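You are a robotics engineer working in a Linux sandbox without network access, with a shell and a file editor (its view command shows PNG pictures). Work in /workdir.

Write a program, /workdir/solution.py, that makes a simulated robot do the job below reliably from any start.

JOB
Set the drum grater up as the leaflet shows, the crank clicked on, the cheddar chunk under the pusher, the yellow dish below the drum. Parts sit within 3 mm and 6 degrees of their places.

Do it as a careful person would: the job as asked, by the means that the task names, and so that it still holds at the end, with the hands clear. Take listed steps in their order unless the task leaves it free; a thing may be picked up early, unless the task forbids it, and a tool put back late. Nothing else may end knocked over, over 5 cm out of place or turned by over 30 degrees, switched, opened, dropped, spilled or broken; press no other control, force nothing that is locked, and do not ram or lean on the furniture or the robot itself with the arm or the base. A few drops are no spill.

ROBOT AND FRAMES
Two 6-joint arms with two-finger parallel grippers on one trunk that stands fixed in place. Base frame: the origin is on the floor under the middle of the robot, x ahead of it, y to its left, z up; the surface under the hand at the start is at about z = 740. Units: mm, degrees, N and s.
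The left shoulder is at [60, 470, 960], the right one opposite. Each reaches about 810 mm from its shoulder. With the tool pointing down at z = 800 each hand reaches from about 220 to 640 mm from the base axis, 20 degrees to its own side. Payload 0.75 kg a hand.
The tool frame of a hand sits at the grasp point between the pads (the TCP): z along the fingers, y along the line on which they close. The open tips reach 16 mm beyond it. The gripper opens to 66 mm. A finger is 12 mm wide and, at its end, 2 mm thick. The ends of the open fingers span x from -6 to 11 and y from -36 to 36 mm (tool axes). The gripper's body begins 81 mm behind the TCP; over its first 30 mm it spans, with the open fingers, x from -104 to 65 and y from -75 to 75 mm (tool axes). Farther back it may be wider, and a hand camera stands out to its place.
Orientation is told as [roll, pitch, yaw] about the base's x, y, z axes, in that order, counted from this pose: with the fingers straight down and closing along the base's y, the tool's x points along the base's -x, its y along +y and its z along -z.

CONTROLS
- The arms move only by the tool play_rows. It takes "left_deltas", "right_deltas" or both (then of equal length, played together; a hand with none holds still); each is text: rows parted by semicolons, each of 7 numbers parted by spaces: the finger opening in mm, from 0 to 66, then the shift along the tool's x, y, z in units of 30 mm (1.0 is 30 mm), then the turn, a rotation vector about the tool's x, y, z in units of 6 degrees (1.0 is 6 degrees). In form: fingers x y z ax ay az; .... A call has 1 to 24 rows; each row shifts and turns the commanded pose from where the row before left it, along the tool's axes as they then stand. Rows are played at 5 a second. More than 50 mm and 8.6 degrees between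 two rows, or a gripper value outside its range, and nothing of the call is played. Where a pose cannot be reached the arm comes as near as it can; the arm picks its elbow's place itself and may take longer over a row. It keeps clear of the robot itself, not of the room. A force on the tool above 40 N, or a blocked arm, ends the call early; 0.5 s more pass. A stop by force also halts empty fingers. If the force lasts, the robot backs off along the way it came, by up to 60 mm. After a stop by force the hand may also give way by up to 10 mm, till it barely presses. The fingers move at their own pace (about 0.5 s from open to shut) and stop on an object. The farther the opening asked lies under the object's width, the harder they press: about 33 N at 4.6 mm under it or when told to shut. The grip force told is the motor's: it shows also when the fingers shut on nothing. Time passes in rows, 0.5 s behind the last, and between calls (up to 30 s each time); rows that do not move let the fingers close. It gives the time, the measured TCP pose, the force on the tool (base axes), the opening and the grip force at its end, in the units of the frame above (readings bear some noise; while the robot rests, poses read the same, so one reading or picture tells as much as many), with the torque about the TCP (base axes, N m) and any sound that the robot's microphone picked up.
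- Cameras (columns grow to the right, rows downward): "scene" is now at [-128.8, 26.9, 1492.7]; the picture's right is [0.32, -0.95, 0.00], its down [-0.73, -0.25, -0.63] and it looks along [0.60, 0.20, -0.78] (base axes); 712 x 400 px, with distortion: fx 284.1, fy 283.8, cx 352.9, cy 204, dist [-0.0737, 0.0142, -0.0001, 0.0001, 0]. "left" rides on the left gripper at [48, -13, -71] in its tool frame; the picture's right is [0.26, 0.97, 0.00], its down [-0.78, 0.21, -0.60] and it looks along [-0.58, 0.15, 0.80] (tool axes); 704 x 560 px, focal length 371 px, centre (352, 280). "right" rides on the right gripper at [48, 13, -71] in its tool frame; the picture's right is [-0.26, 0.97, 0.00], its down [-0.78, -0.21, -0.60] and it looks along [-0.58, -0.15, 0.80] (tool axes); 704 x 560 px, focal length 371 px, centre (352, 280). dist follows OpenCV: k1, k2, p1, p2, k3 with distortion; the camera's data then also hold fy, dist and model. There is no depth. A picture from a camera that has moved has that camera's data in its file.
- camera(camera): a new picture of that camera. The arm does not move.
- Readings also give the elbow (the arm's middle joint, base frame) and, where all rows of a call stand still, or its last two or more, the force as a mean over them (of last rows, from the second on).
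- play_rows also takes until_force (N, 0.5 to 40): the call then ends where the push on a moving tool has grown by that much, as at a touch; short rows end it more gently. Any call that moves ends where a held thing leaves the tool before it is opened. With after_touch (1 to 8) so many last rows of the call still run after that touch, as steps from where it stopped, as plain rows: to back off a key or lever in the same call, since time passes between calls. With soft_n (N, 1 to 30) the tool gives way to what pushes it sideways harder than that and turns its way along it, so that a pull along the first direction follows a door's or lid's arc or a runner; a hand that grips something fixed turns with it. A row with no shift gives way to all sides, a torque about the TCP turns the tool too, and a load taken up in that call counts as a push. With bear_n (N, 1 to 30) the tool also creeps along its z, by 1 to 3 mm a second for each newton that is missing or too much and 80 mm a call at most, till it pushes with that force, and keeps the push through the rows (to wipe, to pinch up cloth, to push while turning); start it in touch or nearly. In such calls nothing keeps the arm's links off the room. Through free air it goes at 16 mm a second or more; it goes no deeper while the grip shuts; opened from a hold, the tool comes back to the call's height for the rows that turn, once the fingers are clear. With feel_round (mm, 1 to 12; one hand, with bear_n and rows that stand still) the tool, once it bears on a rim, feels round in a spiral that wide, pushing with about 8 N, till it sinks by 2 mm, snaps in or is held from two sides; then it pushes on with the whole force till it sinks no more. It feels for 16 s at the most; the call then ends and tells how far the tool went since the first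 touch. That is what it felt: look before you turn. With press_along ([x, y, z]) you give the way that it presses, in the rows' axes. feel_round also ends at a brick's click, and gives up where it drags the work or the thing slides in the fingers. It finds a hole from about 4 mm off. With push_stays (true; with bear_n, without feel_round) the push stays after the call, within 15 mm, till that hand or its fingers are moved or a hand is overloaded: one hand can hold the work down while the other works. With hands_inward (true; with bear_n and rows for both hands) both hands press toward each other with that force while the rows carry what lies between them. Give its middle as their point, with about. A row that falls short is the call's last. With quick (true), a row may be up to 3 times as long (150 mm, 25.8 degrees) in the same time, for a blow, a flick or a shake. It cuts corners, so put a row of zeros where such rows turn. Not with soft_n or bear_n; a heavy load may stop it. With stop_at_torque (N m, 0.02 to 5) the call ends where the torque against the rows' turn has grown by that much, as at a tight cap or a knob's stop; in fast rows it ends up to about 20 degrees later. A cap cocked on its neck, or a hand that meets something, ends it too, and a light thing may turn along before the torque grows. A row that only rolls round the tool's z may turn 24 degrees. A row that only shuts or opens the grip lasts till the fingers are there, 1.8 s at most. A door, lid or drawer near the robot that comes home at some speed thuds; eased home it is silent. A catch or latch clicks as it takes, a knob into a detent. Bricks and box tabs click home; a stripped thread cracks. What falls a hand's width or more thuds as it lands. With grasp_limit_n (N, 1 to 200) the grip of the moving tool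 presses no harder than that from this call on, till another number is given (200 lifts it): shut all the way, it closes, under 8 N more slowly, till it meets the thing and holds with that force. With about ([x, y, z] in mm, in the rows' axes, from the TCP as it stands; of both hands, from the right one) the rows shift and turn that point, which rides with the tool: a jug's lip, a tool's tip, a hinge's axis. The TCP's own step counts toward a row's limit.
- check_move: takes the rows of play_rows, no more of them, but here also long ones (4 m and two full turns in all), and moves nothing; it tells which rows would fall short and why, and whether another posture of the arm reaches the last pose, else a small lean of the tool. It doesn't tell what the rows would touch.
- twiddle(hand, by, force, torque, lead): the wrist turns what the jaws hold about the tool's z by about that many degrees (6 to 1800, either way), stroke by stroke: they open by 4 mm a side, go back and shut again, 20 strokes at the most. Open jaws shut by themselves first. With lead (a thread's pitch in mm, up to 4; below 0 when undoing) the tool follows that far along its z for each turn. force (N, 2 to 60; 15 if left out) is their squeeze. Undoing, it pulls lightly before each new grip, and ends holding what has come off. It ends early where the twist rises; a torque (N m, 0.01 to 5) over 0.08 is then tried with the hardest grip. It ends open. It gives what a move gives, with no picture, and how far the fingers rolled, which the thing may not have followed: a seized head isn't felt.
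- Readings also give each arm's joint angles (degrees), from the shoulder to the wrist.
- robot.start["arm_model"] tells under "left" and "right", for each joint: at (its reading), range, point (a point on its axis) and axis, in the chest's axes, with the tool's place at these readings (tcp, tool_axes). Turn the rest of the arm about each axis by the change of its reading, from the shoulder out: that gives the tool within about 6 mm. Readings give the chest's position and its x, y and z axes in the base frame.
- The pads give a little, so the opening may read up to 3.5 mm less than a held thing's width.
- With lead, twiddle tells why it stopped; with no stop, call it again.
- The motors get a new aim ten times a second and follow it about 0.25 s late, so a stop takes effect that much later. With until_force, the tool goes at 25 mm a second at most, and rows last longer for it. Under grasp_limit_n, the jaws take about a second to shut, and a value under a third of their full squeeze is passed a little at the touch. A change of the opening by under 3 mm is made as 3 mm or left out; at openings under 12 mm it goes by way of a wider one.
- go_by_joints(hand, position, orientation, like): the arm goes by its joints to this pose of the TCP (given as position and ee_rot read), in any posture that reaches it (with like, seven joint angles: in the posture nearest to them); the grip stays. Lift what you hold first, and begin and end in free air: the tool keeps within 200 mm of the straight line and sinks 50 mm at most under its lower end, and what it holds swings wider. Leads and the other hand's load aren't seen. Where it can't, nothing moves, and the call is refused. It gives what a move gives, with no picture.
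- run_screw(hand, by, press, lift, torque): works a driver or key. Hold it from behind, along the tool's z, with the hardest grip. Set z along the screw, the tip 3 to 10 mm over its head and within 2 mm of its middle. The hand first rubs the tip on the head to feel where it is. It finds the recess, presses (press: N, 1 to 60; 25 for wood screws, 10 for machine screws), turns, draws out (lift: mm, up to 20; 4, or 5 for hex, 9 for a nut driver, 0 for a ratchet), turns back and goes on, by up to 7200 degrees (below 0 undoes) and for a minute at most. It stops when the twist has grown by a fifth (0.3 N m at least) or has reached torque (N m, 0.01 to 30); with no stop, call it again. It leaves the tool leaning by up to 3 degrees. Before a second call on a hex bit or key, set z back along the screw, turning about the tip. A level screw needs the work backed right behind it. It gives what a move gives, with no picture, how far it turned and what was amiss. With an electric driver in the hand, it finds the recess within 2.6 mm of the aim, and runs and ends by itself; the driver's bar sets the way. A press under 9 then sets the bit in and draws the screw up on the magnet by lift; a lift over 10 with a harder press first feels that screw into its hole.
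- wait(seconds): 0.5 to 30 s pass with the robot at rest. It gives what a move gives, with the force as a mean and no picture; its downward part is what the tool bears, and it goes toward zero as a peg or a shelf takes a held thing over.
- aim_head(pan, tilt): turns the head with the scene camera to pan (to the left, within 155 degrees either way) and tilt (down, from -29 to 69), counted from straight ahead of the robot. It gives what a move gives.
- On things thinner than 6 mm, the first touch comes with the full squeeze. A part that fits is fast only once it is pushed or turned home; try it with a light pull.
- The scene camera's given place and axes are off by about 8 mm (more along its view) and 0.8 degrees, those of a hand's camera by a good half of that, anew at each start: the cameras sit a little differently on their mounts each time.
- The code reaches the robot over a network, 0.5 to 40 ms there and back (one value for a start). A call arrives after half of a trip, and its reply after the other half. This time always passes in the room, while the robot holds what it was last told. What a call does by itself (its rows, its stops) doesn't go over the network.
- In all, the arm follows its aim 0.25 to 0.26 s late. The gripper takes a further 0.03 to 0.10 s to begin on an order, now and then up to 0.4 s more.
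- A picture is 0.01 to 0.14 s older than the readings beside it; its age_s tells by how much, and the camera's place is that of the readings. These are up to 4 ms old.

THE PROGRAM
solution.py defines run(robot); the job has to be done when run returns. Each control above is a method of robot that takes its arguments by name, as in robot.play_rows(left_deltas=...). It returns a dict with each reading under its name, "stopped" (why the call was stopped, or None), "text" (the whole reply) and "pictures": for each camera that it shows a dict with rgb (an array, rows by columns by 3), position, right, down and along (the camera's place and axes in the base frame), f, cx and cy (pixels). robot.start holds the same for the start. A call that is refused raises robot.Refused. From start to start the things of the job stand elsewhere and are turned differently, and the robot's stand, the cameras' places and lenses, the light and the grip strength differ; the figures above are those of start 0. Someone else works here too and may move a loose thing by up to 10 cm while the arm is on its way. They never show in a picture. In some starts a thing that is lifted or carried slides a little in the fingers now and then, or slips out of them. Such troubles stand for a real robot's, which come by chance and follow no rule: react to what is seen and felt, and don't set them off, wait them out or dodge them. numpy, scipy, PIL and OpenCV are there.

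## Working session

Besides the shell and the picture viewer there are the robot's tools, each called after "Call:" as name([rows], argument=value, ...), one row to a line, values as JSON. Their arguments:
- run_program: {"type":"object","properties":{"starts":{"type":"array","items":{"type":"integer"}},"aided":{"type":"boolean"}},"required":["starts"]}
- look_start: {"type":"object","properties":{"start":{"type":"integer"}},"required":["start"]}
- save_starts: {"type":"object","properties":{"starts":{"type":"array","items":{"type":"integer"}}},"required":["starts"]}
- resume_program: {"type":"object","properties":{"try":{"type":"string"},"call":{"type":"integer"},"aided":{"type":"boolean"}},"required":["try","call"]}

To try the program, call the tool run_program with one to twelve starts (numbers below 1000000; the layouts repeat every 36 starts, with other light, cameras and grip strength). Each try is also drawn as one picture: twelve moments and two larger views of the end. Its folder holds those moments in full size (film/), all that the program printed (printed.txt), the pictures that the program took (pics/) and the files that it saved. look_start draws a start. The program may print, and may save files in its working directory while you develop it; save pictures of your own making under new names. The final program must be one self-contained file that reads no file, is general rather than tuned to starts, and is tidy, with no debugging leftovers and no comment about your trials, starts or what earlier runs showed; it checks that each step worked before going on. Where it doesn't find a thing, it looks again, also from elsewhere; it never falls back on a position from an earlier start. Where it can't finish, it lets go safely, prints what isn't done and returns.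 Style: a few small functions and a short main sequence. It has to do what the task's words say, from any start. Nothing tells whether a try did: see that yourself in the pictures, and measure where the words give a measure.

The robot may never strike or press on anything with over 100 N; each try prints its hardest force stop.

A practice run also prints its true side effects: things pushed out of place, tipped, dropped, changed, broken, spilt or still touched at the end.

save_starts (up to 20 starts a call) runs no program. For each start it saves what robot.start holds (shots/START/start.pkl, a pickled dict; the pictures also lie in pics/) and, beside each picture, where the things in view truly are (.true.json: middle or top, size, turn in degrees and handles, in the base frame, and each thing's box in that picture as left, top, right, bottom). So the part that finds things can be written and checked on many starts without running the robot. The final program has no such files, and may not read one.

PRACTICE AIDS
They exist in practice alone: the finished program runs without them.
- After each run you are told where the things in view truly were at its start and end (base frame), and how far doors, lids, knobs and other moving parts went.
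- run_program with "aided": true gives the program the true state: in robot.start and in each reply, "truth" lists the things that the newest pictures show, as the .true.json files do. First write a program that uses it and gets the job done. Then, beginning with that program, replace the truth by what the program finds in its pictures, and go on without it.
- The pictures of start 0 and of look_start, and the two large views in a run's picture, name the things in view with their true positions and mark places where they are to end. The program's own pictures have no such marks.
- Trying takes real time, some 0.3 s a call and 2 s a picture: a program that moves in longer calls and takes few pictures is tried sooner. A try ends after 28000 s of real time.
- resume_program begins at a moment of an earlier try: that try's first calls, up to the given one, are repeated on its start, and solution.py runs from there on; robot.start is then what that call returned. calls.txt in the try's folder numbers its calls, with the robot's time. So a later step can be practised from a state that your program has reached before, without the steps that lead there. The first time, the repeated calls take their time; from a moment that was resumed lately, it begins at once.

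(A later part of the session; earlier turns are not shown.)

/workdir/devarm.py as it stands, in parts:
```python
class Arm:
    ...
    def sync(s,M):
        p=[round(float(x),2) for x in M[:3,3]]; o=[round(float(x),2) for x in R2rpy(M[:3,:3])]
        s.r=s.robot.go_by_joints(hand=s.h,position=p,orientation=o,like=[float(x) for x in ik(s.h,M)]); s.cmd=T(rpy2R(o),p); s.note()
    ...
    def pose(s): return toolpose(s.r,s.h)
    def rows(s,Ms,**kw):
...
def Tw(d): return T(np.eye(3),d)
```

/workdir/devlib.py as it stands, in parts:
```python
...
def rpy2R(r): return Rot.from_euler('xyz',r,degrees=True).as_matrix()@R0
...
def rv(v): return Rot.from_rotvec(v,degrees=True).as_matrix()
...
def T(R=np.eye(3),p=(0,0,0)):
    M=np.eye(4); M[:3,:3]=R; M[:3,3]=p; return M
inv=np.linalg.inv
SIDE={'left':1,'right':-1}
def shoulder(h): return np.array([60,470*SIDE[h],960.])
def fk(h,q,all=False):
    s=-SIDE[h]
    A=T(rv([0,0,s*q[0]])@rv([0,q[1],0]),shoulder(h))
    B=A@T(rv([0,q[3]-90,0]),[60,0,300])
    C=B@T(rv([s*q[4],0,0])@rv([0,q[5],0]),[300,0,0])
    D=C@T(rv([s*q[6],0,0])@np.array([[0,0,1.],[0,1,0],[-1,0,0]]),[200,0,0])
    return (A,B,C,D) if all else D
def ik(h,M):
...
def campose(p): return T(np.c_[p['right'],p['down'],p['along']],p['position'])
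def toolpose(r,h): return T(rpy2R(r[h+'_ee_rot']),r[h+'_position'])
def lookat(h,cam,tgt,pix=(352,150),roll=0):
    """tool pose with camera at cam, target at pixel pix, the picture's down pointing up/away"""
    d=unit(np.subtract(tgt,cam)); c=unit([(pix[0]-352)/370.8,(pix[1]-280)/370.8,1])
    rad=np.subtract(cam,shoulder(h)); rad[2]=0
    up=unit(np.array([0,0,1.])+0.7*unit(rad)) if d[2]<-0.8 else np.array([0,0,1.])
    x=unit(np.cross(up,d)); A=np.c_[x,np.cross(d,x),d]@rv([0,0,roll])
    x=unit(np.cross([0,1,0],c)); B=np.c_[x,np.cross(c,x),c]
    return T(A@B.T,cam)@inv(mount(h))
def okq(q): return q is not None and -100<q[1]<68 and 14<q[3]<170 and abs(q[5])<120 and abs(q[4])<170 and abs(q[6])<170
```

View /workdir/v/a.png

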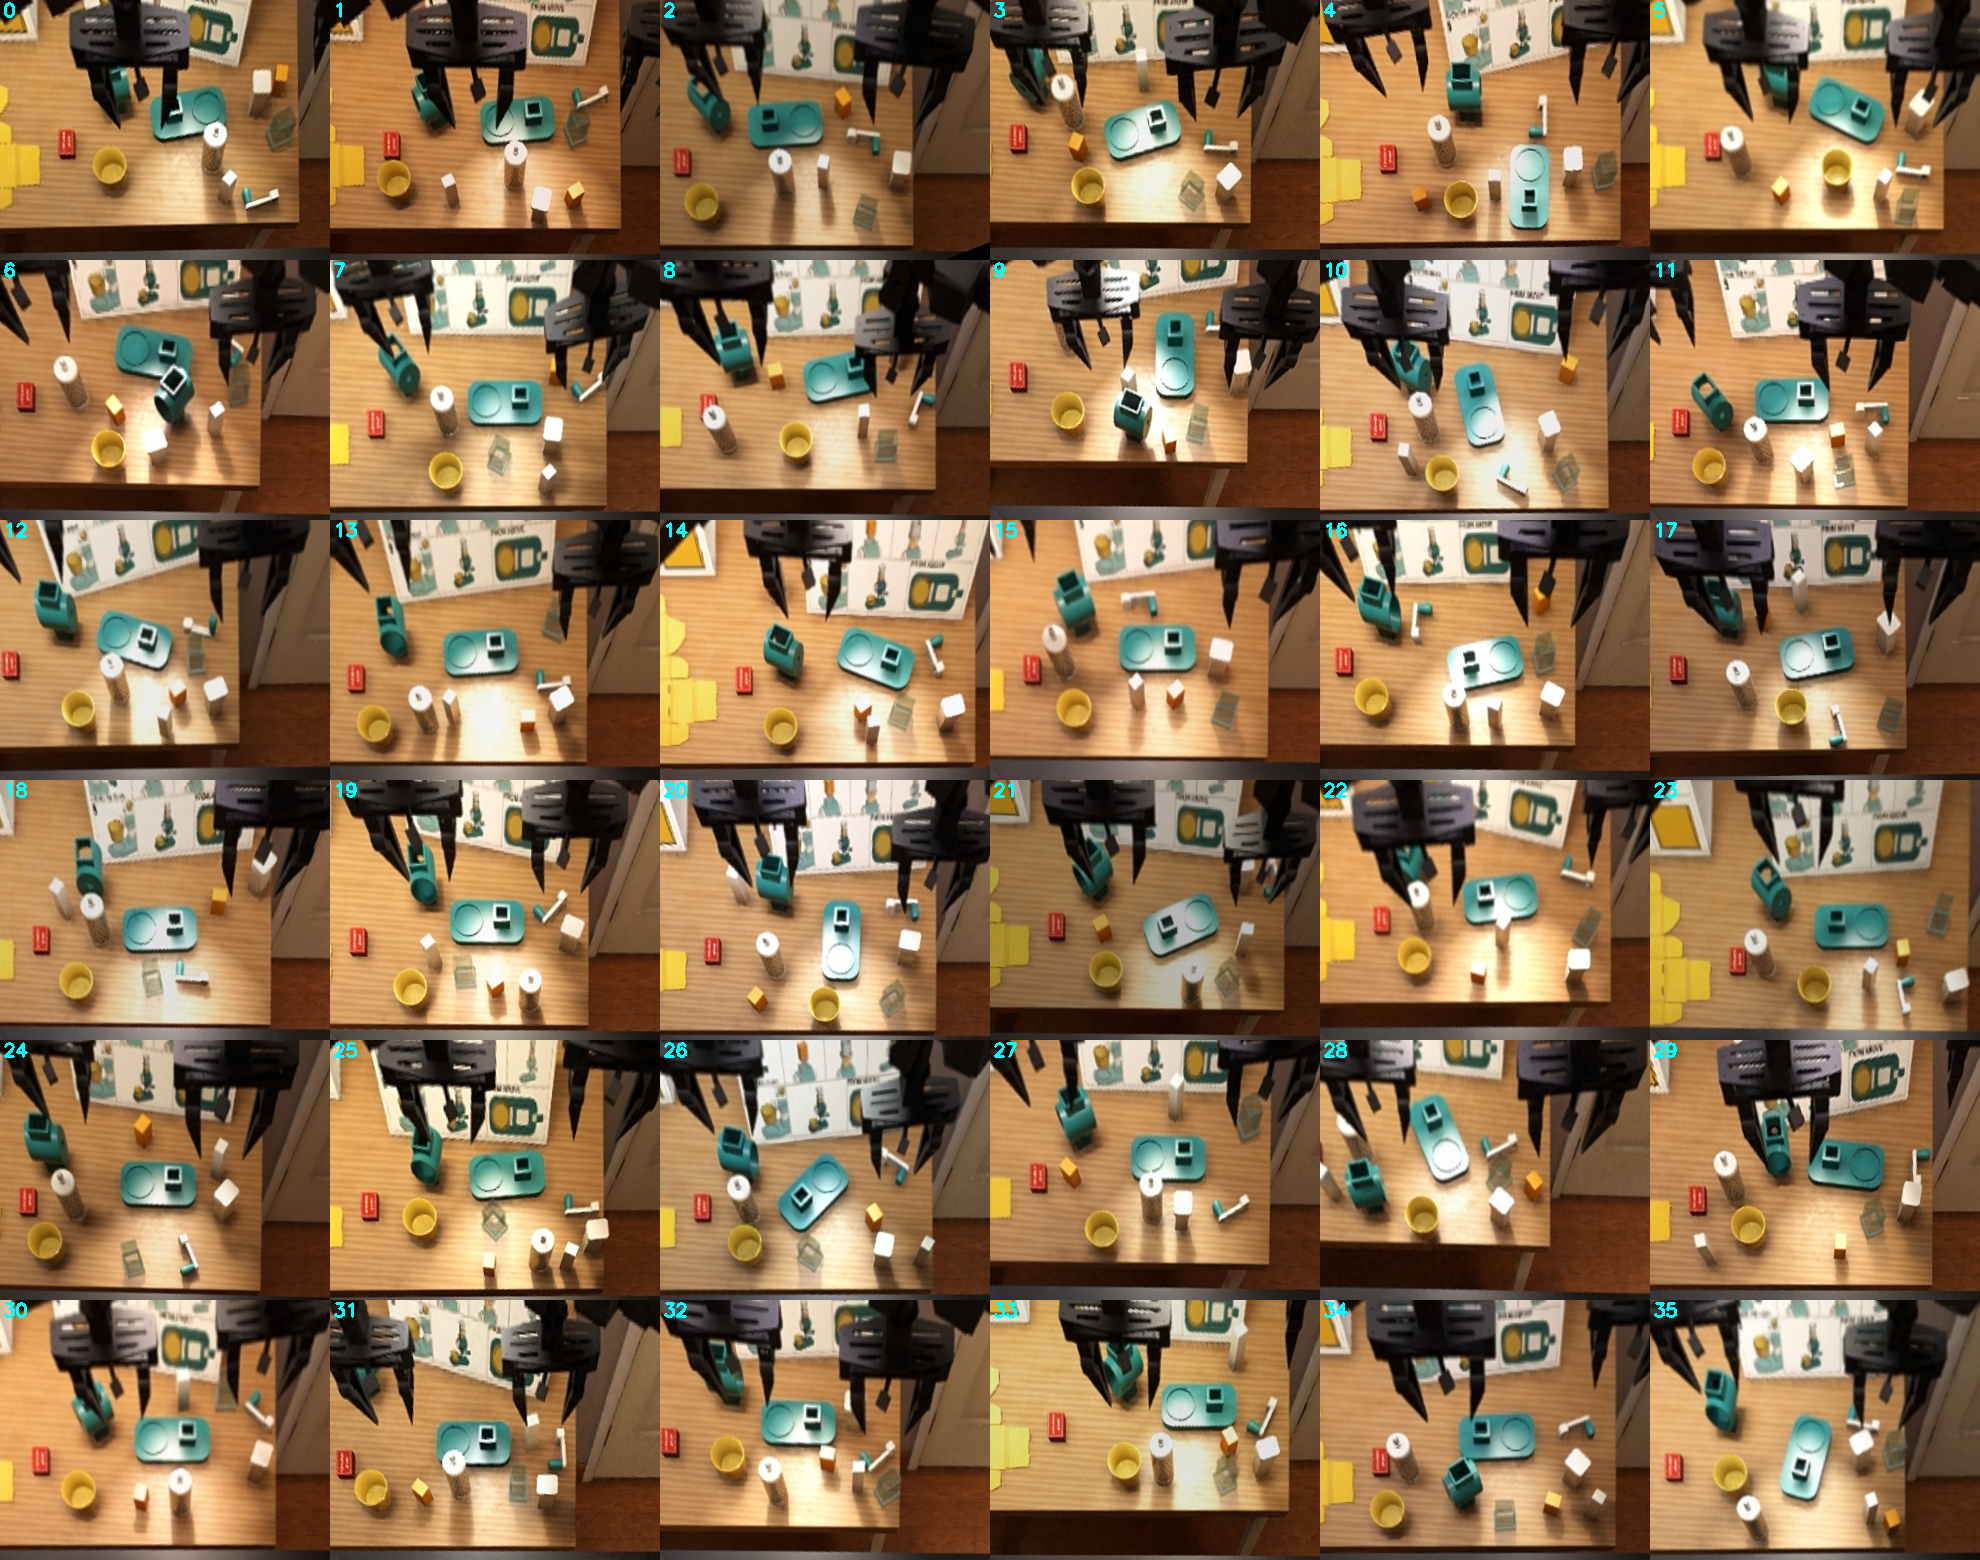

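```bash
cd /workdir; cat > devmesh.py <<'E'
def loft(rings, pose=np.eye(4), k=7):
    """Triangles of a solid whose sections are rounded boxes (half x, half y, corner radius, z)."""
    a = np.concatenate([np.linspace(q, q + 1, k) for q in range(4)]) * np.pi / 2
    sx, sy = np.repeat([1, -1, -1, 1], k), np.repeat([1, 1, -1, -1], k)
    v = np.array([np.c_[sx * (x - r) + r * np.cos(a), sy * (y - r) + r * np.sin(a), 0 * a + z] for x, y, r, z in rings])
    v = v @ pose[:3, :3].T + pose[:3, 3]
    w = np.roll(v, -1, 1)
    return np.concatenate([np.stack([v[:-1], w[:-1], w[1:]], 2), np.stack([v[:-1], w[1:], v[1:]], 2)]).reshape(-1, 3, 3)
def lathe(profile, pose=np.eye(4), k=9):
    return loft([(r, r, r, z) for r, z in profile], pose, k)
def block(x, y, r, z0, z1, pose=np.eye(4), k=4):
    return loft([(0, 0, 0, z0), (x, y, r, z0), (x, y, r, z1), (0, 0, 0, z1)], pose, k if r else 2)
def sleeve(x, y, r, xi, yi, z0, z1, pose=np.eye(4)):
    return loft([(xi, yi, 0, z0), (x, y, r, z0), (x, y, r, z1), (xi, yi, 0, z1), (xi, yi, 0, z0)], pose, 4)

class Mesh:
    def __init__(self, solids):
        self.raw = np.concatenate(solids)
        tri = self.raw
        n = np.cross(tri[:, 1] - tri[:, 0], tri[:, 2] - tri[:, 0])
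        area = np.linalg.norm(n, axis=1)
        self.keep = area > 1e-4
        self.tri, self.normal = tri[self.keep], n[self.keep] / area[self.keep, None]
        owner = np.repeat(np.arange(len(solids)), [len(s) for s in solids])[self.keep]
        self.owner=owner
        _, ids = np.unique(np.c_[np.round(self.tri.reshape(-1, 3), 3) + 0., np.repeat(owner, 3)], axis=0, return_inverse=True)
        ids = ids.reshape(-1, 3); seen = {}; edges = []
        for f, t in enumerate(ids):
            for j in range(3):
                key = (t[j], t[(j + 1) % 3])
                if key[::-1] in seen:
                    g = seen[key[::-1]]
                    if self.normal[f] @ self.normal[g] < 0.9999: edges.append((f, j, g))
                seen[key] = f
        self.f, self.j, self.g = np.array(edges).T
        self.sharp = np.sum(self.normal[self.f] * self.normal[self.g], 1) < 0.8
    def ends(self, raw=None):
        tri = self.tri if raw is None else raw[self.keep]
        return tri[self.f, self.j], tri[self.f, (self.j + 1) % 3]
def xf(M, p): return p @ M[:3, :3].T + M[:3, 3]
def hidden(P, tris, margin=1.0):
    """camera-frame points P behind any of camera-frame triangles"""
    a, b, c = tris[:, 0], tris[:, 1], tris[:, 2]
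    n = np.cross(b - a, c - a); d = np.sum(n * a, 1); m = d < 0
    a, b, c, n, d = a[m], b[m], c[m], n[m], d[m]
    P = P.astype(np.float32)
    ins = (P @ np.cross(a, b).T.astype(np.float32) <= 0) & (P @ np.cross(b, c).T.astype(np.float32) <= 0) & (P @ np.cross(c, a).T.astype(np.float32) <= 0)
    k = 1 - margin / np.linalg.norm(P, axis=1)
    return (ins & ((P * k[:, None]) @ n.T < d)).any(1)
def samples(mesh, C, f=370.8, step=4, others=None, sharp=True):
    """visible edge points: edge index, fraction, is silhouette. C: object->camera"""
    eye = inv(C)[:3, 3]
    front = np.sum(mesh.normal * (eye - mesh.tri[:, 0]), 1) > 0
    sil = front[mesh.f] != front[mesh.g]
    e = np.flatnonzero(sil | (mesh.sharp & front[mesh.f] & sharp))
    a, b = mesh.ends(); A, B = xf(C, a[e]), xf(C, b[e])
    L = np.linalg.norm(A[:, :2] / np.maximum(A[:, 2:],10) - B[:, :2] / np.maximum(B[:, 2:],10), axis=1) * f
    cum = np.cumsum(L); s = np.arange(step / 2, cum[-1], step); i = np.searchsorted(cum, s); t = 1 - (cum[i] - s) / L[i]
    P = A[i] + (B - A)[i] * t[:, None]
    tr = xf(C, mesh.tri)
    if others is not None: tr = np.concatenate([tr, others])
    ok = (P[:,2]>10)&~hidden(P, tr)
    return e[i][ok], t[ok], sil[e[i]][ok]
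def proj(P, f=370.8, c=(352, 280)): return P[..., :2] / P[..., 2:] * f + np.array(c) - 0.5
def feat(rgb): return cv2.GaussianBlur(np.log(rgb.astype(np.float32) + 25), (0, 0), 0.7)
def profiles(img, uv, n, R):
    s = np.arange(-R - 1, R + 1.01, 0.5); t = np.c_[-n[:, 1], n[:, 0]]; acc = 0
    for o in (-1.5, 0, 1.5):
        q = (uv[:, None] + n[:, None] * s[None, :, None] + t[:, None] * o).astype(np.float32)
        acc = acc + cv2.remap(img, q[..., 0], q[..., 1], cv2.INTER_LINEAR, borderMode=cv2.BORDER_REPLICATE) / 3
    d = acc[:, 3:] - acc[:, :-3]
    m = d.mean(2, keepdims=True)
    return (s[3:] + s[:-3]) / 2, np.sqrt(np.sum((d - m) ** 2, 2) * 2 + m[..., 0] ** 2)
def match(img, uv, n, R, sig):
    s, g = profiles(img, uv, n, R)
    pk = (g[:, 1:-1] > g[:, :-2]) & (g[:, 1:-1] >= g[:, 2:]); gg = g[:, 1:-1]
    sc = pk * gg / (gg + 0.06) * np.exp(-s[1:-1] ** 2 / (2 * sig ** 2))
    k = sc.argmax(1) + 1; i = np.arange(len(uv)); a, b, c = g[i, k - 1], g[i, k], g[i, k + 1]
    off = s[k] + 0.25 * (a - c) / np.minimum(a - 2 * b + c, -1e-6)
    return np.clip(off,-R,R), np.clip((b - 0.02) / 0.06, 0, 1) * (sc.max(1) > 0)
def se3(v): return T(Rot.from_rotvec(v[3:6], degrees=True).as_matrix(), v[:3])
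E
cat > devmodels.py <<'E'
AX=T(rv([0,90,0]))
def base(p): return [block(100,52,p['r'],0,p['t'],k=7),lathe([(p['ro'],p['t']),(p['ro'],p['rh']),(p['ri'],p['rh']),(p['ri'],p['t'])],T(p=[p['rx'],0,0])),
    loft([(p['sx'],p['sy'],p['sr'],p['t']),(p['sx'],p['sy'],p['sr'],40),(p['ix'],p['iy'],0,40),(p['ix'],p['iy'],0,p['t'])],T(p=[p['cx'],0,0]),4)]
def housing(p): return [lathe([(p['Ri'],-40),(p['R'],-40),(p['R'],40),(p['h'],40),(p['h'],36),(p['Ri'],36),(p['Ri'],-40)],T(p=[0,0,p['az']])@AX),
    loft([(p['cx'],p['cy'],p['cr'],p['az']+22),(p['cx'],p['cy'],p['cr'],101),(p['ix'],p['iy'],0,101),(p['ix'],p['iy'],0,p['az']+22)],T(p=[p['co'],0,0]),4),
    loft([(15.5,13.5,0,20),(15.5,13.5,0,0),(p['sx'],p['sy'],p['sr'],0),(p['sx'],p['sy'],p['sr'],p['az']-24)],T(p=[p['so'],0,0]),4)]
def drum(p): return [lathe([(25,60),(25,0),(p['r0'],0),(p['r0'],p['z0']),(p['r1'],p['z0']),(p['r1'],p['z1']),(p['r2'],p['z1']),(p['r2'],p['z2']-p['ch']),(p['r2']-p['ch'],p['z2']),(0,p['z2'])]),
    lathe([(p['rb'],p['z2']),(p['rb'],p['z3']),(0,p['z3'])],k=5),block(p['hx'],p['hy'],0,p['z3'],110)]
def column(p): return [loft([(0,0,0,0),(15-p['c'],13-p['c'],0,0),(15,13,0,p['c']),(15,13,0,75-p['c']),(15-p['c'],13-p['c'],0,75),(0,0,0,75)],k=2)]
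def cheddar(p): return [block(p['x'],p['y'],0,0,42)]
def pusher(p): return [block(p['x'],p['y'],0,0,p['z']),block(26,22,p['r'],p['z'],66)]
def chute(p): return [loft([(p['jx'],p['jy'],0,0),(28.5,24.5,p['r'],0),(28.5,24.5,p['r'],p['z']),(p['x'],p['y'],p['r2'],p['z']),(p['x'],p['y'],p['r2'],60),(p['ix'],p['iy'],0,60),(p['ix'],p['iy'],0,p['z2']),(p['jx'],p['jy'],0,p['z2']),(p['jx'],p['jy'],0,0)],k=4)]
def dish(p): return [lathe([(0,0),(p['r0'],0),(p['r1'],43),(p['r2'],43),(p['r3'],p['z']),(0,p['z'])])]
def crank(p): return [loft([(0,0,0,p['d']),(p['s'],p['s2'],0,p['d']),(p['s'],p['s2'],0,0),(p['hx'],p['hy'],p['hr'],0),(p['hx'],p['hy'],p['hr'],p['hz']),(0,0,0,p['hz'])],k=5),
    block((p['L']+p['e']-5)/2,p['w'],p['wr'],p['a0'],p['a1'],T(p=[(p['L']+p['e']+5)/2,0,0]),k=5),
    lathe([(p['k0'],p['a1']),(p['k1'],p['kz']),(p['k2'],46),(0,46)],T(p=[p['L'],0,0]),k=6)]
PAR={'base':dict(r=28,t=14,ro=38,ri=35,rh=18,rx=-50,sx=21,sy=19,sr=2,ix=15.5,iy=13.5,cx=35),
'housing':dict(R=33.3,Ri=29,h=7.5,az=53,cx=25,cy=21,cr=2,ix=21,iy=17,co=0,sx=19.5,sy=17.5,sr=2,so=0),
'drum':dict(r0=28,z0=11,r1=27,z1=82,r2=28,z2=88,ch=2,rb=7,z3=93,hx=4.5,hy=4.5),
'column':dict(c=1.2),'cheddar':dict(x=19,y=15),'pusher':dict(x=20,y=16,z=58,r=7),
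'chute':dict(jx=25.5,jy=21.5,r=2,z=12,x=24,y=20,r2=2,ix=21,iy=17,z2=9),'dish':dict(r0=34,r1=42,r2=40,r3=32,z=3),
'crank':dict(d=15,s=4.9,s2=4.9,hx=12,hy=12,hr=8,hz=18,L=70,e=9,w=8,wr=7.5,a0=0,a1=8,k0=7,k1=10,kz=40,k2=7)}
FN=dict(base=base,housing=housing,drum=drum,column=column,cheddar=cheddar,pusher=pusher,chute=chute,dish=dish,crank=crank)
NAMES={'grater base':'base','grater housing':'housing','shredding drum':'drum','grater column':'column','cheddar chunk':'cheddar','food pusher':'pusher','feed chute':'chute','yellow dish':'dish','grater crank':'crank'}
E
cat > p_tour.py <<'E'
def safe(h,M): return okq(ik(h,M)) and M[2,3]>868 and M[0,3]<640 and M[2,2]<0.1 and min(xf(M,np.array([[x,y,-81] for x in(-104,65) for y in(-75,75)]))[:,2])>870
def jointgo(A,M):
    q0,q1=ik(A.h,A.cmd),ik(A.h,M); n=int(max(2,np.abs(q1-q0).max()/2.5))
    P=[fk(A.h,q0+(q1-q0)*k/n) for k in range(1,n+1)]
    lift=max([0]+[(885-p[2,3])/np.sin(np.pi*(k+1)/n) for k,p in enumerate(P[n//5:-n//5-1],n//5)])
    P=[Tw([0,0,lift*np.sin(np.pi*(k+1)/n)])@p for k,p in enumerate(P)]
    A.rows(P+[M]*2)
def run(robot):
    out=[]
    truth={t['name']:t for t in robot.start['truth']}
    A={h:Arm(robot,h) for h in SIDE}
    PK={h:T(rpy2R([0,0,-20*SIDE[h]]),[300,400*SIDE[h],1060]) for h in SIDE}
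    for h in SIDE: A[h].sync(PK[h])
    p=robot.camera(camera='scene'); out.append(dict(h='scene',n='all',r=A['right'].r,pic=p['pictures']['scene'],truth=p['truth']))
    rng=np.random.default_rng(int(truth['grater base']['centre'][0]))
    for h in ('left','right'):
        jobs=[]
        for n,t in truth.items():
            if n not in NAMES: continue
            c=np.array(t['centre']); got=[]
            for k in range(300):
                el=rng.uniform(35,88); dist=rng.uniform(140,230) if n!='grater base' else rng.uniform(200,300)
                rad=c-shoulder(h); a=np.arctan2(-rad[1],-rad[0])+np.radians(rng.uniform(-80,80))
                d=np.array([np.cos(a)*np.cos(np.radians(el)),np.sin(a)*np.cos(np.radians(el)),np.sin(np.radians(el))])
                M=lookat(h,c+dist*d,c,(352+rng.uniform(-60,60),rng.uniform(110,170)),rng.uniform(-25,25))
                if safe(h,M) and ik(h,M)[5]>20 and abs(ik(h,M)[4])<70 and all(d@g<0.93 for g in got):
                    got.append(d); jobs.append((n,M))
                    if len(got)>=(4 if n in('grater base','grater crank','feed chute') else 2): break
        for n,M in jobs:
            jointgo(A[h],M)
            p=robot.camera(camera=h)
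            out.append(dict(h=h,n=NAMES[n],r={k:v for k,v in A[h].r.items() if k not in('text',)},pic=p['pictures'][h],truth=p['truth'],cmd=M))
        jointgo(A[h],PK[h])
    pickle.dump(out,open('tour.pkl','wb')); print(len(out))
E
cat devlib.py devarm.py devmesh.py devmodels.py p_tour.py > solution.py
```

```text
(no output)
```

Call:
run_program(starts=[24,15,12], aided=true)

```text
start 24: the program ran to its end; ended at 294 s after 115 calls; force stops 0; side effects: none; picture: runs/008_start24/film.png
truly, at the start (base frame, mm): grater base middle [486.0, 73.0, 760.0], turned -90.0 degrees; grater column middle [524.0, -85.0, 777.0], turned -30.0 degrees; grater housing middle [537.0, 351.0, 790.0], turned -93.0 degrees; shredding drum middle [420.0, 295.0, 795.0], turned 168.0 degrees; cheddar chunk middle [605.0, 114.0, 761.0], turned -37.0 degrees; feed chute middle [290.0, 137.0, 770.0], turned 18.0 degrees; food pusher middle [425.0, -101.0, 773.0], turned -41.0 degrees; yellow dish middle [321.0, 358.0, 761.0], turned 96.0 degrees; grater crank middle [310.0, 2.0, 752.0], turned -155.0 degrees; cinnamon tin middle [435.0, 420.0, 748.0], turned 0.0 degrees; yellow mailer right inner wall middle [391.0, 527.0, 741.0], turned to 0.0 degrees (shut 90.0, open 0.0); yellow mailer right wall top middle [391.0, 559.0, 741.0], turned to 0.0 degrees (shut 90.0, open 0.0); leaflet middle [770.0, 79.0, 873.0], turned -96.0 degrees; yellow mailer right outer wall middle [391.0, 592.0, 741.0], turned to -0.0 degrees (shut 90.0, open 0.0)
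truly, at the end (base frame, mm): grater base middle [486.0, 73.0, 760.0], turned -90.0 degrees; grater column middle [524.0, -85.0, 777.0], turned -30.0 degrees; grater housing middle [517.0, 437.0, 790.0], turned -94.0 degrees; shredding drum middle [420.0, 295.0, 795.0], turned 168.0 degrees; cheddar chunk middle [605.0, 114.0, 761.0], turned -37.0 degrees; feed chute middle [290.0, 137.0, 770.0], turned 18.0 degrees; food pusher middle [425.0, -101.0, 773.0], turned -41.0 degrees; yellow dish middle [321.0, 358.0, 761.0], turned 96.0 degrees; grater crank middle [310.0, 2.0, 752.0], turned -155.0 degrees; cinnamon tin middle [435.0, 420.0, 748.0], turned 0.0 degrees; yellow mailer right inner wall middle [391.0, 527.0, 741.0], turned to 0.0 degrees (shut 90.0, open 0.0); yellow mailer right wall top middle [391.0, 559.0, 741.0], turned to 0.0 degrees (shut 90.0, open 0.0); yellow mailer right front ear middle [308.0, 601.0, 741.0], turned to -0.0 degrees (shut 90.0, open 0.0); yellow mailer right outer wall middle [391.0, 592.0, 741.0], turned to -0.0 degrees (shut 90.0, open 0.0); yellow mailer right back ear middle [473.0, 601.0, 741.0], turned to 0.0 degrees (shut 90.0, open 0.0); yellow mailer front wall middle [307.0, 710.0, 741.0], turned to 0.0 degrees (shut 90.0, open 0.0)
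truly, parts that move: yellow mailer right inner wall turns from 90 (shut) to 0 (open) degrees: 0 at the start, 0 to 0 on the way, 0 at the end; yellow mailer right wall top turns from 90 (shut) to 0 (open) degrees: 0 at the start, 0 to 0 on the way, 0 at the end; yellow mailer right outer wall turns from 90 (shut) to 0 (open) degrees: -0 at the start, -0 to -0 on the way, -0 at the end; yellow mailer right front ear turns from 90 (shut) to 0 (open) degrees: -0 at the start, -0 to -0 on the way, -0 at the end; yellow mailer right back ear turns from 90 (shut) to 0 (open) degrees: 0 at the start, 0 to 0 on the way, 0 at the end; yellow mailer front wall turns from 90 (shut) to 0 (open) degrees: 0 at the start, 0 to 0 on the way, 0 at the end; yellow mailer right lid wing turns from 90 (shut) to 0 (open) degrees: 0 at the start, 0 to 0 on the way, 0 at the end
40

start 15: the program ran to its end; ended at 309 s after 113 calls; force stops 0; side effects: none; picture: runs/008_start15/film.png
truly, at the start (base frame, mm): grater base middle [488.0, 40.0, 760.0], turned -89.0 degrees; grater column middle [361.0, 92.0, 777.0], turned 131.0 degrees; grater housing middle [546.0, 244.0, 790.0], turned 116.0 degrees; shredding drum middle [441.0, 283.0, 795.0], turned -107.0 degrees; cheddar chunk middle [370.0, -7.0, 761.0], turned -49.0 degrees; feed chute middle [331.0, -136.0, 770.0], turned -110.0 degrees; food pusher middle [440.0, -116.0, 773.0], turned -102.0 degrees; yellow dish middle [324.0, 251.0, 761.0], turned -103.0 degrees; grater crank middle [588.0, 86.0, 752.0], turned -81.0 degrees; cinnamon tin middle [435.0, 370.0, 748.0], turned 0.0 degrees; yellow mailer right inner wall middle [391.0, 477.0, 741.0], turned to 0.0 degrees (shut 90.0, open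 0.0); yellow mailer right wall top middle [391.0, 509.0, 741.0], turned to 0.0 degrees (shut 90.0, open 0.0); yellow mailer right outer wall middle [391.0, 542.0, 741.0], turned to -0.0 degrees (shut 90.0, open 0.0); yellow mailer right back ear middle [473.0, 551.0, 741.0], turned to 0.0 degrees (shut 90.0, open 0.0); yellow mailer right front ear middle [308.0, 551.0, 741.0], turned to -0.0 degrees (shut 90.0, open 0.0); yellow mailer right lid wing middle [556.0, 561.0, 741.0], turned to 0.0 degrees (shut 90.0, open 0.0)
truly, at the end (base frame, mm): grater base middle [488.0, 40.0, 760.0], turned -89.0 degrees; grater column middle [361.0, 92.0, 777.0], turned 131.0 degrees; grater housing middle [546.0, 244.0, 790.0], turned 116.0 degrees; shredding drum middle [441.0, 283.0, 795.0], turned -107.0 degrees; cheddar chunk middle [370.0, -7.0, 761.0], turned -49.0 degrees; feed chute middle [331.0, -136.0, 770.0], turned -110.0 degrees; food pusher middle [440.0, -116.0, 773.0], turned -102.0 degrees; yellow dish middle [324.0, 251.0, 761.0], turned -103.0 degrees; grater crank middle [588.0, 86.0, 752.0], turned -81.0 degrees; yellow mailer right inner wall middle [391.0, 477.0, 741.0], turned to 0.0 degrees (shut 90.0, open 0.0); cinnamon tin middle [435.0, 370.0, 748.0], turned 0.0 degrees; yellow mailer right wall top middle [391.0, 509.0, 741.0], turned to 0.0 degrees (shut 90.0, open 0.0); yellow mailer right front ear middle [308.0, 551.0, 741.0], turned to -0.0 degrees (shut 90.0, open 0.0); yellow mailer right outer wall middle [391.0, 542.0, 741.0], turned to -0.0 degrees (shut 90.0, open 0.0); yellow mailer right back ear middle [473.0, 551.0, 741.0], turned to 0.0 degrees (shut 90.0, open 0.0); yellow mailer front wall middle [307.0, 660.0, 741.0], turned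 to 0.0 degrees (shut 90.0, open 0.0)
truly, parts that move: yellow mailer right inner wall turns from 90 (shut) to 0 (open) degrees: 0 at the start, 0 to 0 on the way, 0 at the end; yellow mailer right wall top turns from 90 (shut) to 0 (open) degrees: 0 at the start, 0 to 0 on the way, 0 at the end; yellow mailer right outer wall turns from 90 (shut) to 0 (open) degrees: -0 at the start, -0 to -0 on the way, -0 at the end; yellow mailer right back ear turns from 90 (shut) to 0 (open) degrees: 0 at the start, 0 to 0 on the way, 0 at the end; yellow mailer right front ear turns from 90 (shut) to 0 (open) degrees: -0 at the start, -0 to -0 on the way, -0 at the end; yellow mailer right lid wing turns from 90 (shut) to 0 (open) degrees: 0 at the start, 0 to 0 on the way, 0 at the end; yellow mailer front wall turns from 90 (shut) to 0 (open) degrees: 0 at the start, 0 to 0 on the way, 0 at the end
39

start 12: the program ran to its end; ended at 365 s after 128 calls; force stops 0; side effects: none; picture: runs/008_start12/film.png
truly, at the start (base frame, mm): grater base middle [541.0, 127.0, 760.0], turned -107.0 degrees; grater column middle [316.0, 43.0, 777.0], turned -22.0 degrees; grater housing middle [572.0, 319.0, 790.0], turned -99.0 degrees; shredding drum middle [413.0, 170.0, 795.0], turned -8.0 degrees; cheddar chunk middle [398.0, 10.0, 761.0], turned 124.0 degrees; feed chute middle [485.0, -39.0, 770.0], turned 5.0 degrees; food pusher middle [375.0, -87.0, 773.0], turned 111.0 degrees; yellow dish middle [351.0, 272.0, 761.0], turned 176.0 degrees; grater crank middle [567.0, -52.0, 763.0], turned -104.0 degrees; cinnamon tin middle [485.0, 470.0, 748.0], turned 0.0 degrees
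truly, at the end (base frame, mm): grater base middle [541.0, 127.0, 760.0], turned -107.0 degrees; grater column middle [316.0, 43.0, 777.0], turned -22.0 degrees; grater housing middle [604.0, 392.0, 790.0], turned -98.0 degrees; shredding drum middle [413.0, 170.0, 795.0], turned -8.0 degrees; cheddar chunk middle [398.0, 10.0, 761.0], turned 124.0 degrees; feed chute middle [485.0, -39.0, 770.0], turned 5.0 degrees; food pusher middle [375.0, -87.0, 773.0], turned 111.0 degrees; yellow dish middle [351.0, 272.0, 761.0], turned 176.0 degrees; grater crank middle [567.0, -52.0, 763.0], turned -104.0 degrees; cinnamon tin middle [485.0, 470.0, 748.0], turned 0.0 degrees; yellow mailer right inner wall middle [441.0, 577.0, 741.0], turned to 0.0 degrees (shut 90.0, open 0.0); yellow mailer right wall top middle [441.0, 609.0, 741.0], turned to 0.0 degrees (shut 90.0, open 0.0); yellow mailer right front ear middle [358.0, 651.0, 741.0], turned to -0.0 degrees (shut 90.0, open 0.0); yellow mailer right outer wall middle [441.0, 642.0, 741.0], turned to -0.0 degrees (shut 90.0, open 0.0)
truly, parts that move: yellow mailer right inner wall turns from 90 (shut) to 0 (open) degrees: 0 at the start, 0 to 0 on the way, 0 at the end; yellow mailer right wall top turns from 90 (shut) to 0 (open) degrees: 0 at the start, 0 to 0 on the way, 0 at the end; yellow mailer right front ear turns from 90 (shut) to 0 (open) degrees: -0 at the start, -0 to -0 on the way, -0 at the end; yellow mailer right outer wall turns from 90 (shut) to 0 (open) degrees: -0 at the start, -0 to -0 on the way, -0 at the end; yellow mailer right back ear turns from 90 (shut) to 0 (open) degrees: 0 at the start, 0 to 0 on the way, 0 at the end; yellow mailer right lid wing turns from 90 (shut) to 0 (open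) degrees: 0 at the start, 0 to 0 on the way, 0 at the end
42
```

```bash
cd /workdir; cat > fitdev.py <<'E'
exec(open('devlib.py').read()); exec(open('devmesh.py').read()); exec(open('devmodels.py').read())
import os
np.set_printoptions(precision=2,suppress=True,linewidth=200)
if os.path.exists('par.json'): PAR.update(json.load(open('par.json')))
def meshes(): return {n:Mesh(FN[n](PAR[n])) for n in FN}
def truthpose(t,flip=1):
    n=NAMES[t['name']]; c=np.array(t['centre'])
    if n=='crank':
        R=rv([0,0,t['yaw']])@rv([flip*t['tilt'],0,0]); return T(R,c)@T(p=[-33.5,0,-23])
    return T(rv([0,0,t['yaw']]),[c[0],c[1],740])
def edgepts(mesh,C,step=4,others=None):
    e,t,sil=samples(mesh,C,step=step,others=others); a,b=mesh.ends(); P=a[e]+(b-a)[e]*t[:,None]; D=(b-a)[e]; D/=np.linalg.norm(D,axis=1)[:,None]
    uv=proj(xf(C,P)); d=proj(xf(C,P+D*.1))-uv; d/=np.linalg.norm(d,axis=1)[:,None]+1e-9
    ok=(uv[:,0]>3)&(uv[:,0]<700)&(uv[:,1]>3)&(uv[:,1]<556)
    return e[ok],t[ok],P[ok],uv[ok],np.c_[-d[:,1],d[:,0]][ok]
def fingermask(rgb,h):
    m=np.zeros((560,704),np.uint8)
    polys=[np.array([[704,190],[465,170],[468,200],[650,560],[704,560]]),np.array([[0,335],[208,232],[236,268],[175,560],[0,560]])]
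    for p in polys: cv2.fillPoly(m,[p if h=='right' else np.c_[704-p[:,0],p[:,1]-12]],1)
    return cv2.dilate(m,np.ones((25,25)))>0
def overlay(rgb,uvs,sc=1):
    im=cv2.resize(rgb[...,::-1].copy(),None,fx=sc,fy=sc,interpolation=cv2.INTER_CUBIC)
    for u in uvs: cv2.circle(im,tuple(np.round(((u+.5)*sc-.5)*16).astype(int)),14,(255,0,255),-1,cv2.LINE_AA,4)
    return im
def fitcam(img,fm,objs,MS,C,sched):
    """C world->camera"""
    for R,sig in sched:
        Ps,uvs,ns=[],[],[]
        for n,W in objs.items():
            if xf(C,W[:3,3])[2]<60: continue
            e,t,P,uv,nn=edgepts(MS[n],C@W); ok=~fm[uv[:,1].astype(int),uv[:,0].astype(int)]
            Ps.append(xf(C@W,P[ok])); uvs.append(uv[ok]); ns.append(nn[ok])
        P,uv,nn=map(np.concatenate,(Ps,uvs,ns))
        if R is None:
            gx,gy=[cv2.GaussianBlur(cv2.Sobel(img,cv2.CV_32F,*k),(0,0),2) for k in((1,0),(0,1))]; best=-1
            for rot in (-4,-2,0,2,4):
                u=proj(xf(se3([0,0,0,0,0,rot]),P)); S=np.zeros((41,41))
                sh=np.arange(-40,41,2); U=np.clip((u[::3,0,None,None]+sh[None,None]).astype(int),0,703); V=np.clip((u[::3,1,None,None]+sh[None,:,None]).astype(int),0,559)
                g=np.linalg.norm(gx[V,U]*nn[::3,0,None,None,None]+gy[V,U]*nn[::3,1,None,None,None],axis=3); S=(g/(g+.3)).sum(0)
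                if S.max()>best: best=S.max(); i,j=np.unravel_index(S.argmax(),S.shape); c=proj(P.mean(0))-[352,280]; D=se3([0,0,0,-np.degrees(sh[i]/370.8/(1+(c[1]/370.8)**2)),np.degrees(sh[j]/370.8/(1+(c[0]/370.8)**2)),rot])
            C=D@C; continue
        off,w=match(img,uv,nn,R,sig); tgt=uv+nn*off[:,None]; x=np.zeros(6)
        res=lambda x:np.sum((proj(xf(se3(x),P))-tgt)*nn,1)
        for it in range(3):
            r=res(x); J=np.stack([(res(x+np.eye(6)[k]*.01)-r)/.01 for k in range(6)],1); ww=w/(1+(r/(sig*.4))**2)
            x-=np.linalg.solve(J.T@(J*ww[:,None])+np.eye(6)*.05,J.T@(ww*r)+.05*x)
        C=se3(x)@C
    r=res(x); return C,np.mean(w*(abs(r)<1)),uv
E
cat > t.py <<'E'
from fitdev import *
MS=meshes(); ims=[]; D=[]
for s in (24,15,12):
  for o in pickle.load(open(f'runs/008_start{s}/tour.pkl','rb'))[1:]:
    img=feat(o['pic']['rgb']); fm=fingermask(o['pic']['rgb'],o['h'])
    objs={NAMES[t['name']]:truthpose(t) for t in o['truth'] if t['name'] in NAMES and 'crank' not in t['name']}
    if not objs: continue
    C0=inv(campose(o['pic']))
    C,q,uv=fitcam(img,fm,objs,MS,C0,[(None,0),(14,8),(12,6),(10,5),(8,4),(6,3),(4,2),(4,2)])
    o['C']=C;o['q']=q;o['s']=s;D.append(o)
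    Tm=toolpose(o['r'],o['h']); Tt=inv(C)@inv(C0)@np.eye(4)
    Tt=inv(C)@C0@Tm
    E=inv(Tm)@Tt
    print(s,o['h'],o['n'],round(q,2),E[:3,3],Rot.from_matrix(E[:3,:3]).as_rotvec(degrees=True),np.array(o['r'][o['h']+'_joint angles']).round()) if s==15 else 0
    if s==15: ims.append(cv2.resize(overlay(o['pic']['rgb'],uv),None,fx=.56,fy=.56,interpolation=cv2.INTER_AREA))
pickle.dump(D,open('D.pkl','wb'))
cv2.imwrite('v/a.png',np.vstack([np.hstack(ims[i*10:i*10+10:2]) for i in range(3)]))
E
time python3 t.py
```

```text
15 left base 0.53 [-1.78 -6.39  4.82] [0.62 1.33 3.23] [  29.   42.    0.   59.   22.   78. -123.]
15 left base 0.54 [-0.79 -4.66  4.91] [0.67 0.92 4.05] [ 38.  24.   0. 105.  18.  22. -16.]
15 left base 0.53 [-1.87 -5.5   3.13] [-0.57 -0.72  4.03] [ 60.  32.   0.  83. -31.  58.  67.]
15 left base 0.51 [-1.4   0.33  5.22] [0.35 0.78 3.44] [42. 47.  0. 53. 10. 73. -8.]
15 left column 0.59 [-2.05 -4.25  3.46] [-0.98  1.5   3.2 ] [ 47.  31.   0.  74.  10.  81. -33.]
15 left column 0.57 [-2.9  -6.76  1.1 ] [ 0.28 -0.8   3.31] [ 76.  36.   0.  84. -37.  79. 108.]
15 left housing 0.61 [-3.09 -4.96  2.33] [-0.77  0.58  4.16] [ 37.  34.   0.  79. -23.  62.  25.]
15 left housing 0.55 [-0.81 -7.2   2.18] [-1.01  1.01  3.95] [ 24.  12.   0. 109.  10.  34. -28.]
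15 left drum 0.55 [-1.15 -5.92  2.8 ] [-1.53  0.49  3.94] [ 31.   3.   0. 121.  -8.  41.   6.]
15 left drum 0.56 [-0.19 -5.26  2.26] [-1.91  0.91  3.3 ] [ 26.  23.   0.  90.  -2.  72. -17.]
15 left cheddar 0.71 [-2.73 -4.4   1.91] [-0.86  1.47  3.1 ] [ 61.  47.   0.  49.  -7.  86. -24.]
15 left cheddar 0.58 [-2.95 -7.31  4.98] [0.66 0.67 4.13] [  40.   23.    0.  106.   49.   38. -130.]
15 left chute 0.56 [-1.5  -4.28  5.07] [0.67 2.21 2.94] [ 46.  53.   0.  51.  40.  73. -74.]
15 left chute 0.55 [-4.65 -7.41  2.65] [-0.76  0.39  3.95] [ 75.  33.   0.  90. -46.  35.  46.]
15 left chute 0.69 [-2.92 -4.47  4.86] [0.29 2.26 3.46] [ 56.  38.   0.  75.  24.  48. -38.]
15 left chute 0.64 [-3.7  -5.11  2.36] [-1.01  0.26  3.82] [ 80.  54.   0.  47. -31.  68.  28.]
15 left pusher 0.42 [-0.72 -7.4   0.3 ] [-0.95 -0.74  4.23] [ 73.  48.   0.  61. -40.  57.  67.]
15 left pusher 0.54 [-3.7  -5.63  5.69] [0.35 1.93 3.76] [ 52.  50.   0.  53.  15.  54. -77.]
15 left dish 0.58 [-1.82 -5.29  5.75] [-2.12  0.03  3.48] [ 42.  11.   0. 111.  -4.  66.   1.]
15 left dish 0.52 [-1.01 -3.68  3.11] [1.49 0.87 3.69] [  17.   -8.    0.  146.   47.   38. -111.]
15 left crank 0.66 [ 4.25 -0.8   8.48] [ 1.05 -1.46  3.15] [ 33.  50.   0.  47.   3.  69. -31.]
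15 left crank 0.89 [-1.1  -4.58  5.37] [-0.19 -1.55  3.42] [ 52.  50.   0.  56. -34.  67.  78.]
15 left crank 0.52 [ 1.75 -4.99  0.45] [ 0.31 -3.6   5.11] [ 44.  48.   0.  57. -22.  63.  14.]
15 right base 0.5 [-2.19 15.01 -6.56] [ 0.69 -3.3  -6.3 ] [ 69.  33.   0.  79. -29.  54.  42.]
15 right base 0.52 [ 1.06 11.77  1.54] [ 2.02  1.06 -6.34] [ 43.  34.   0.  81.  28.  41. -32.]
15 right base 0.64 [1.9  3.   2.78] [ 2.36  3.1  -4.6 ] [ 37.  59.   0.  29.  19.  85. -66.]
15 right base 0.49 [-6.24  3.72 -0.13] [ 3.56 -1.8  -4.8 ] [ 58.  55.   0.  34. -18.  83. -17.]
15 right column 0.74 [-1.72  3.96  2.41] [ 0.08  2.04 -6.6 ] [  52.   38.    0.   79.   29.   41. -102.]
15 right column 0.58 [  1.12  13.17 -10.53] [ 0.36 -3.73 -4.85] [ 76.  49.   0.  48. -28.  81.  57.]
15 right cheddar 0.52 [-4.04  8.34 -8.27] [ 2.51 -2.61 -5.99] [ 68.  34.   0.  80. -26.  60.  12.]
15 right cheddar 0.63 [ 1.85  9.5  -0.27] [ 2.31  0.69 -6.75] [ 50.  22.   0. 101.  19.  40. -33.]
15 right chute 0.74 [-2.67  3.66 -9.51] [ 3.78 -2.13 -4.33] [ 67.  32.   0.  78. -24.  89.   6.]
15 right chute 0.72 [2.8  3.75 0.48] [ 4.    1.1  -5.24] [ 43.  22.   0.  93.  12.  73. -28.]
15 right chute 0.55 [ 0.74 15.48 -5.1 ] [-2.14  0.94 -5.82] [ 66.   6.   0. 124. -28.  42.  84.]
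15 right chute 0.55 [7.11 7.46 3.66] [-0.47  3.59 -6.39] [  24.   16.    0.  111.   35.   61. -116.]
15 right pusher 0.61 [5.02 5.92 3.38] [-1.92  3.25 -5.43] [  23.   35.    0.   82.   34.   65. -127.]
15 right pusher 0.69 [-0.33  6.14 -2.8 ] [ 4.51  0.12 -4.58] [ 46.  42.   0.  58.  -2.  85. -17.]
15 right dish 0.65 [-4.42  8.8  -0.  ] [ 2.55  1.28 -5.35] [ 65.  61.   0.  34.  10.  58. -25.]
real	0m25.330s
user	0m41.808s
sys	0m0.995s
```

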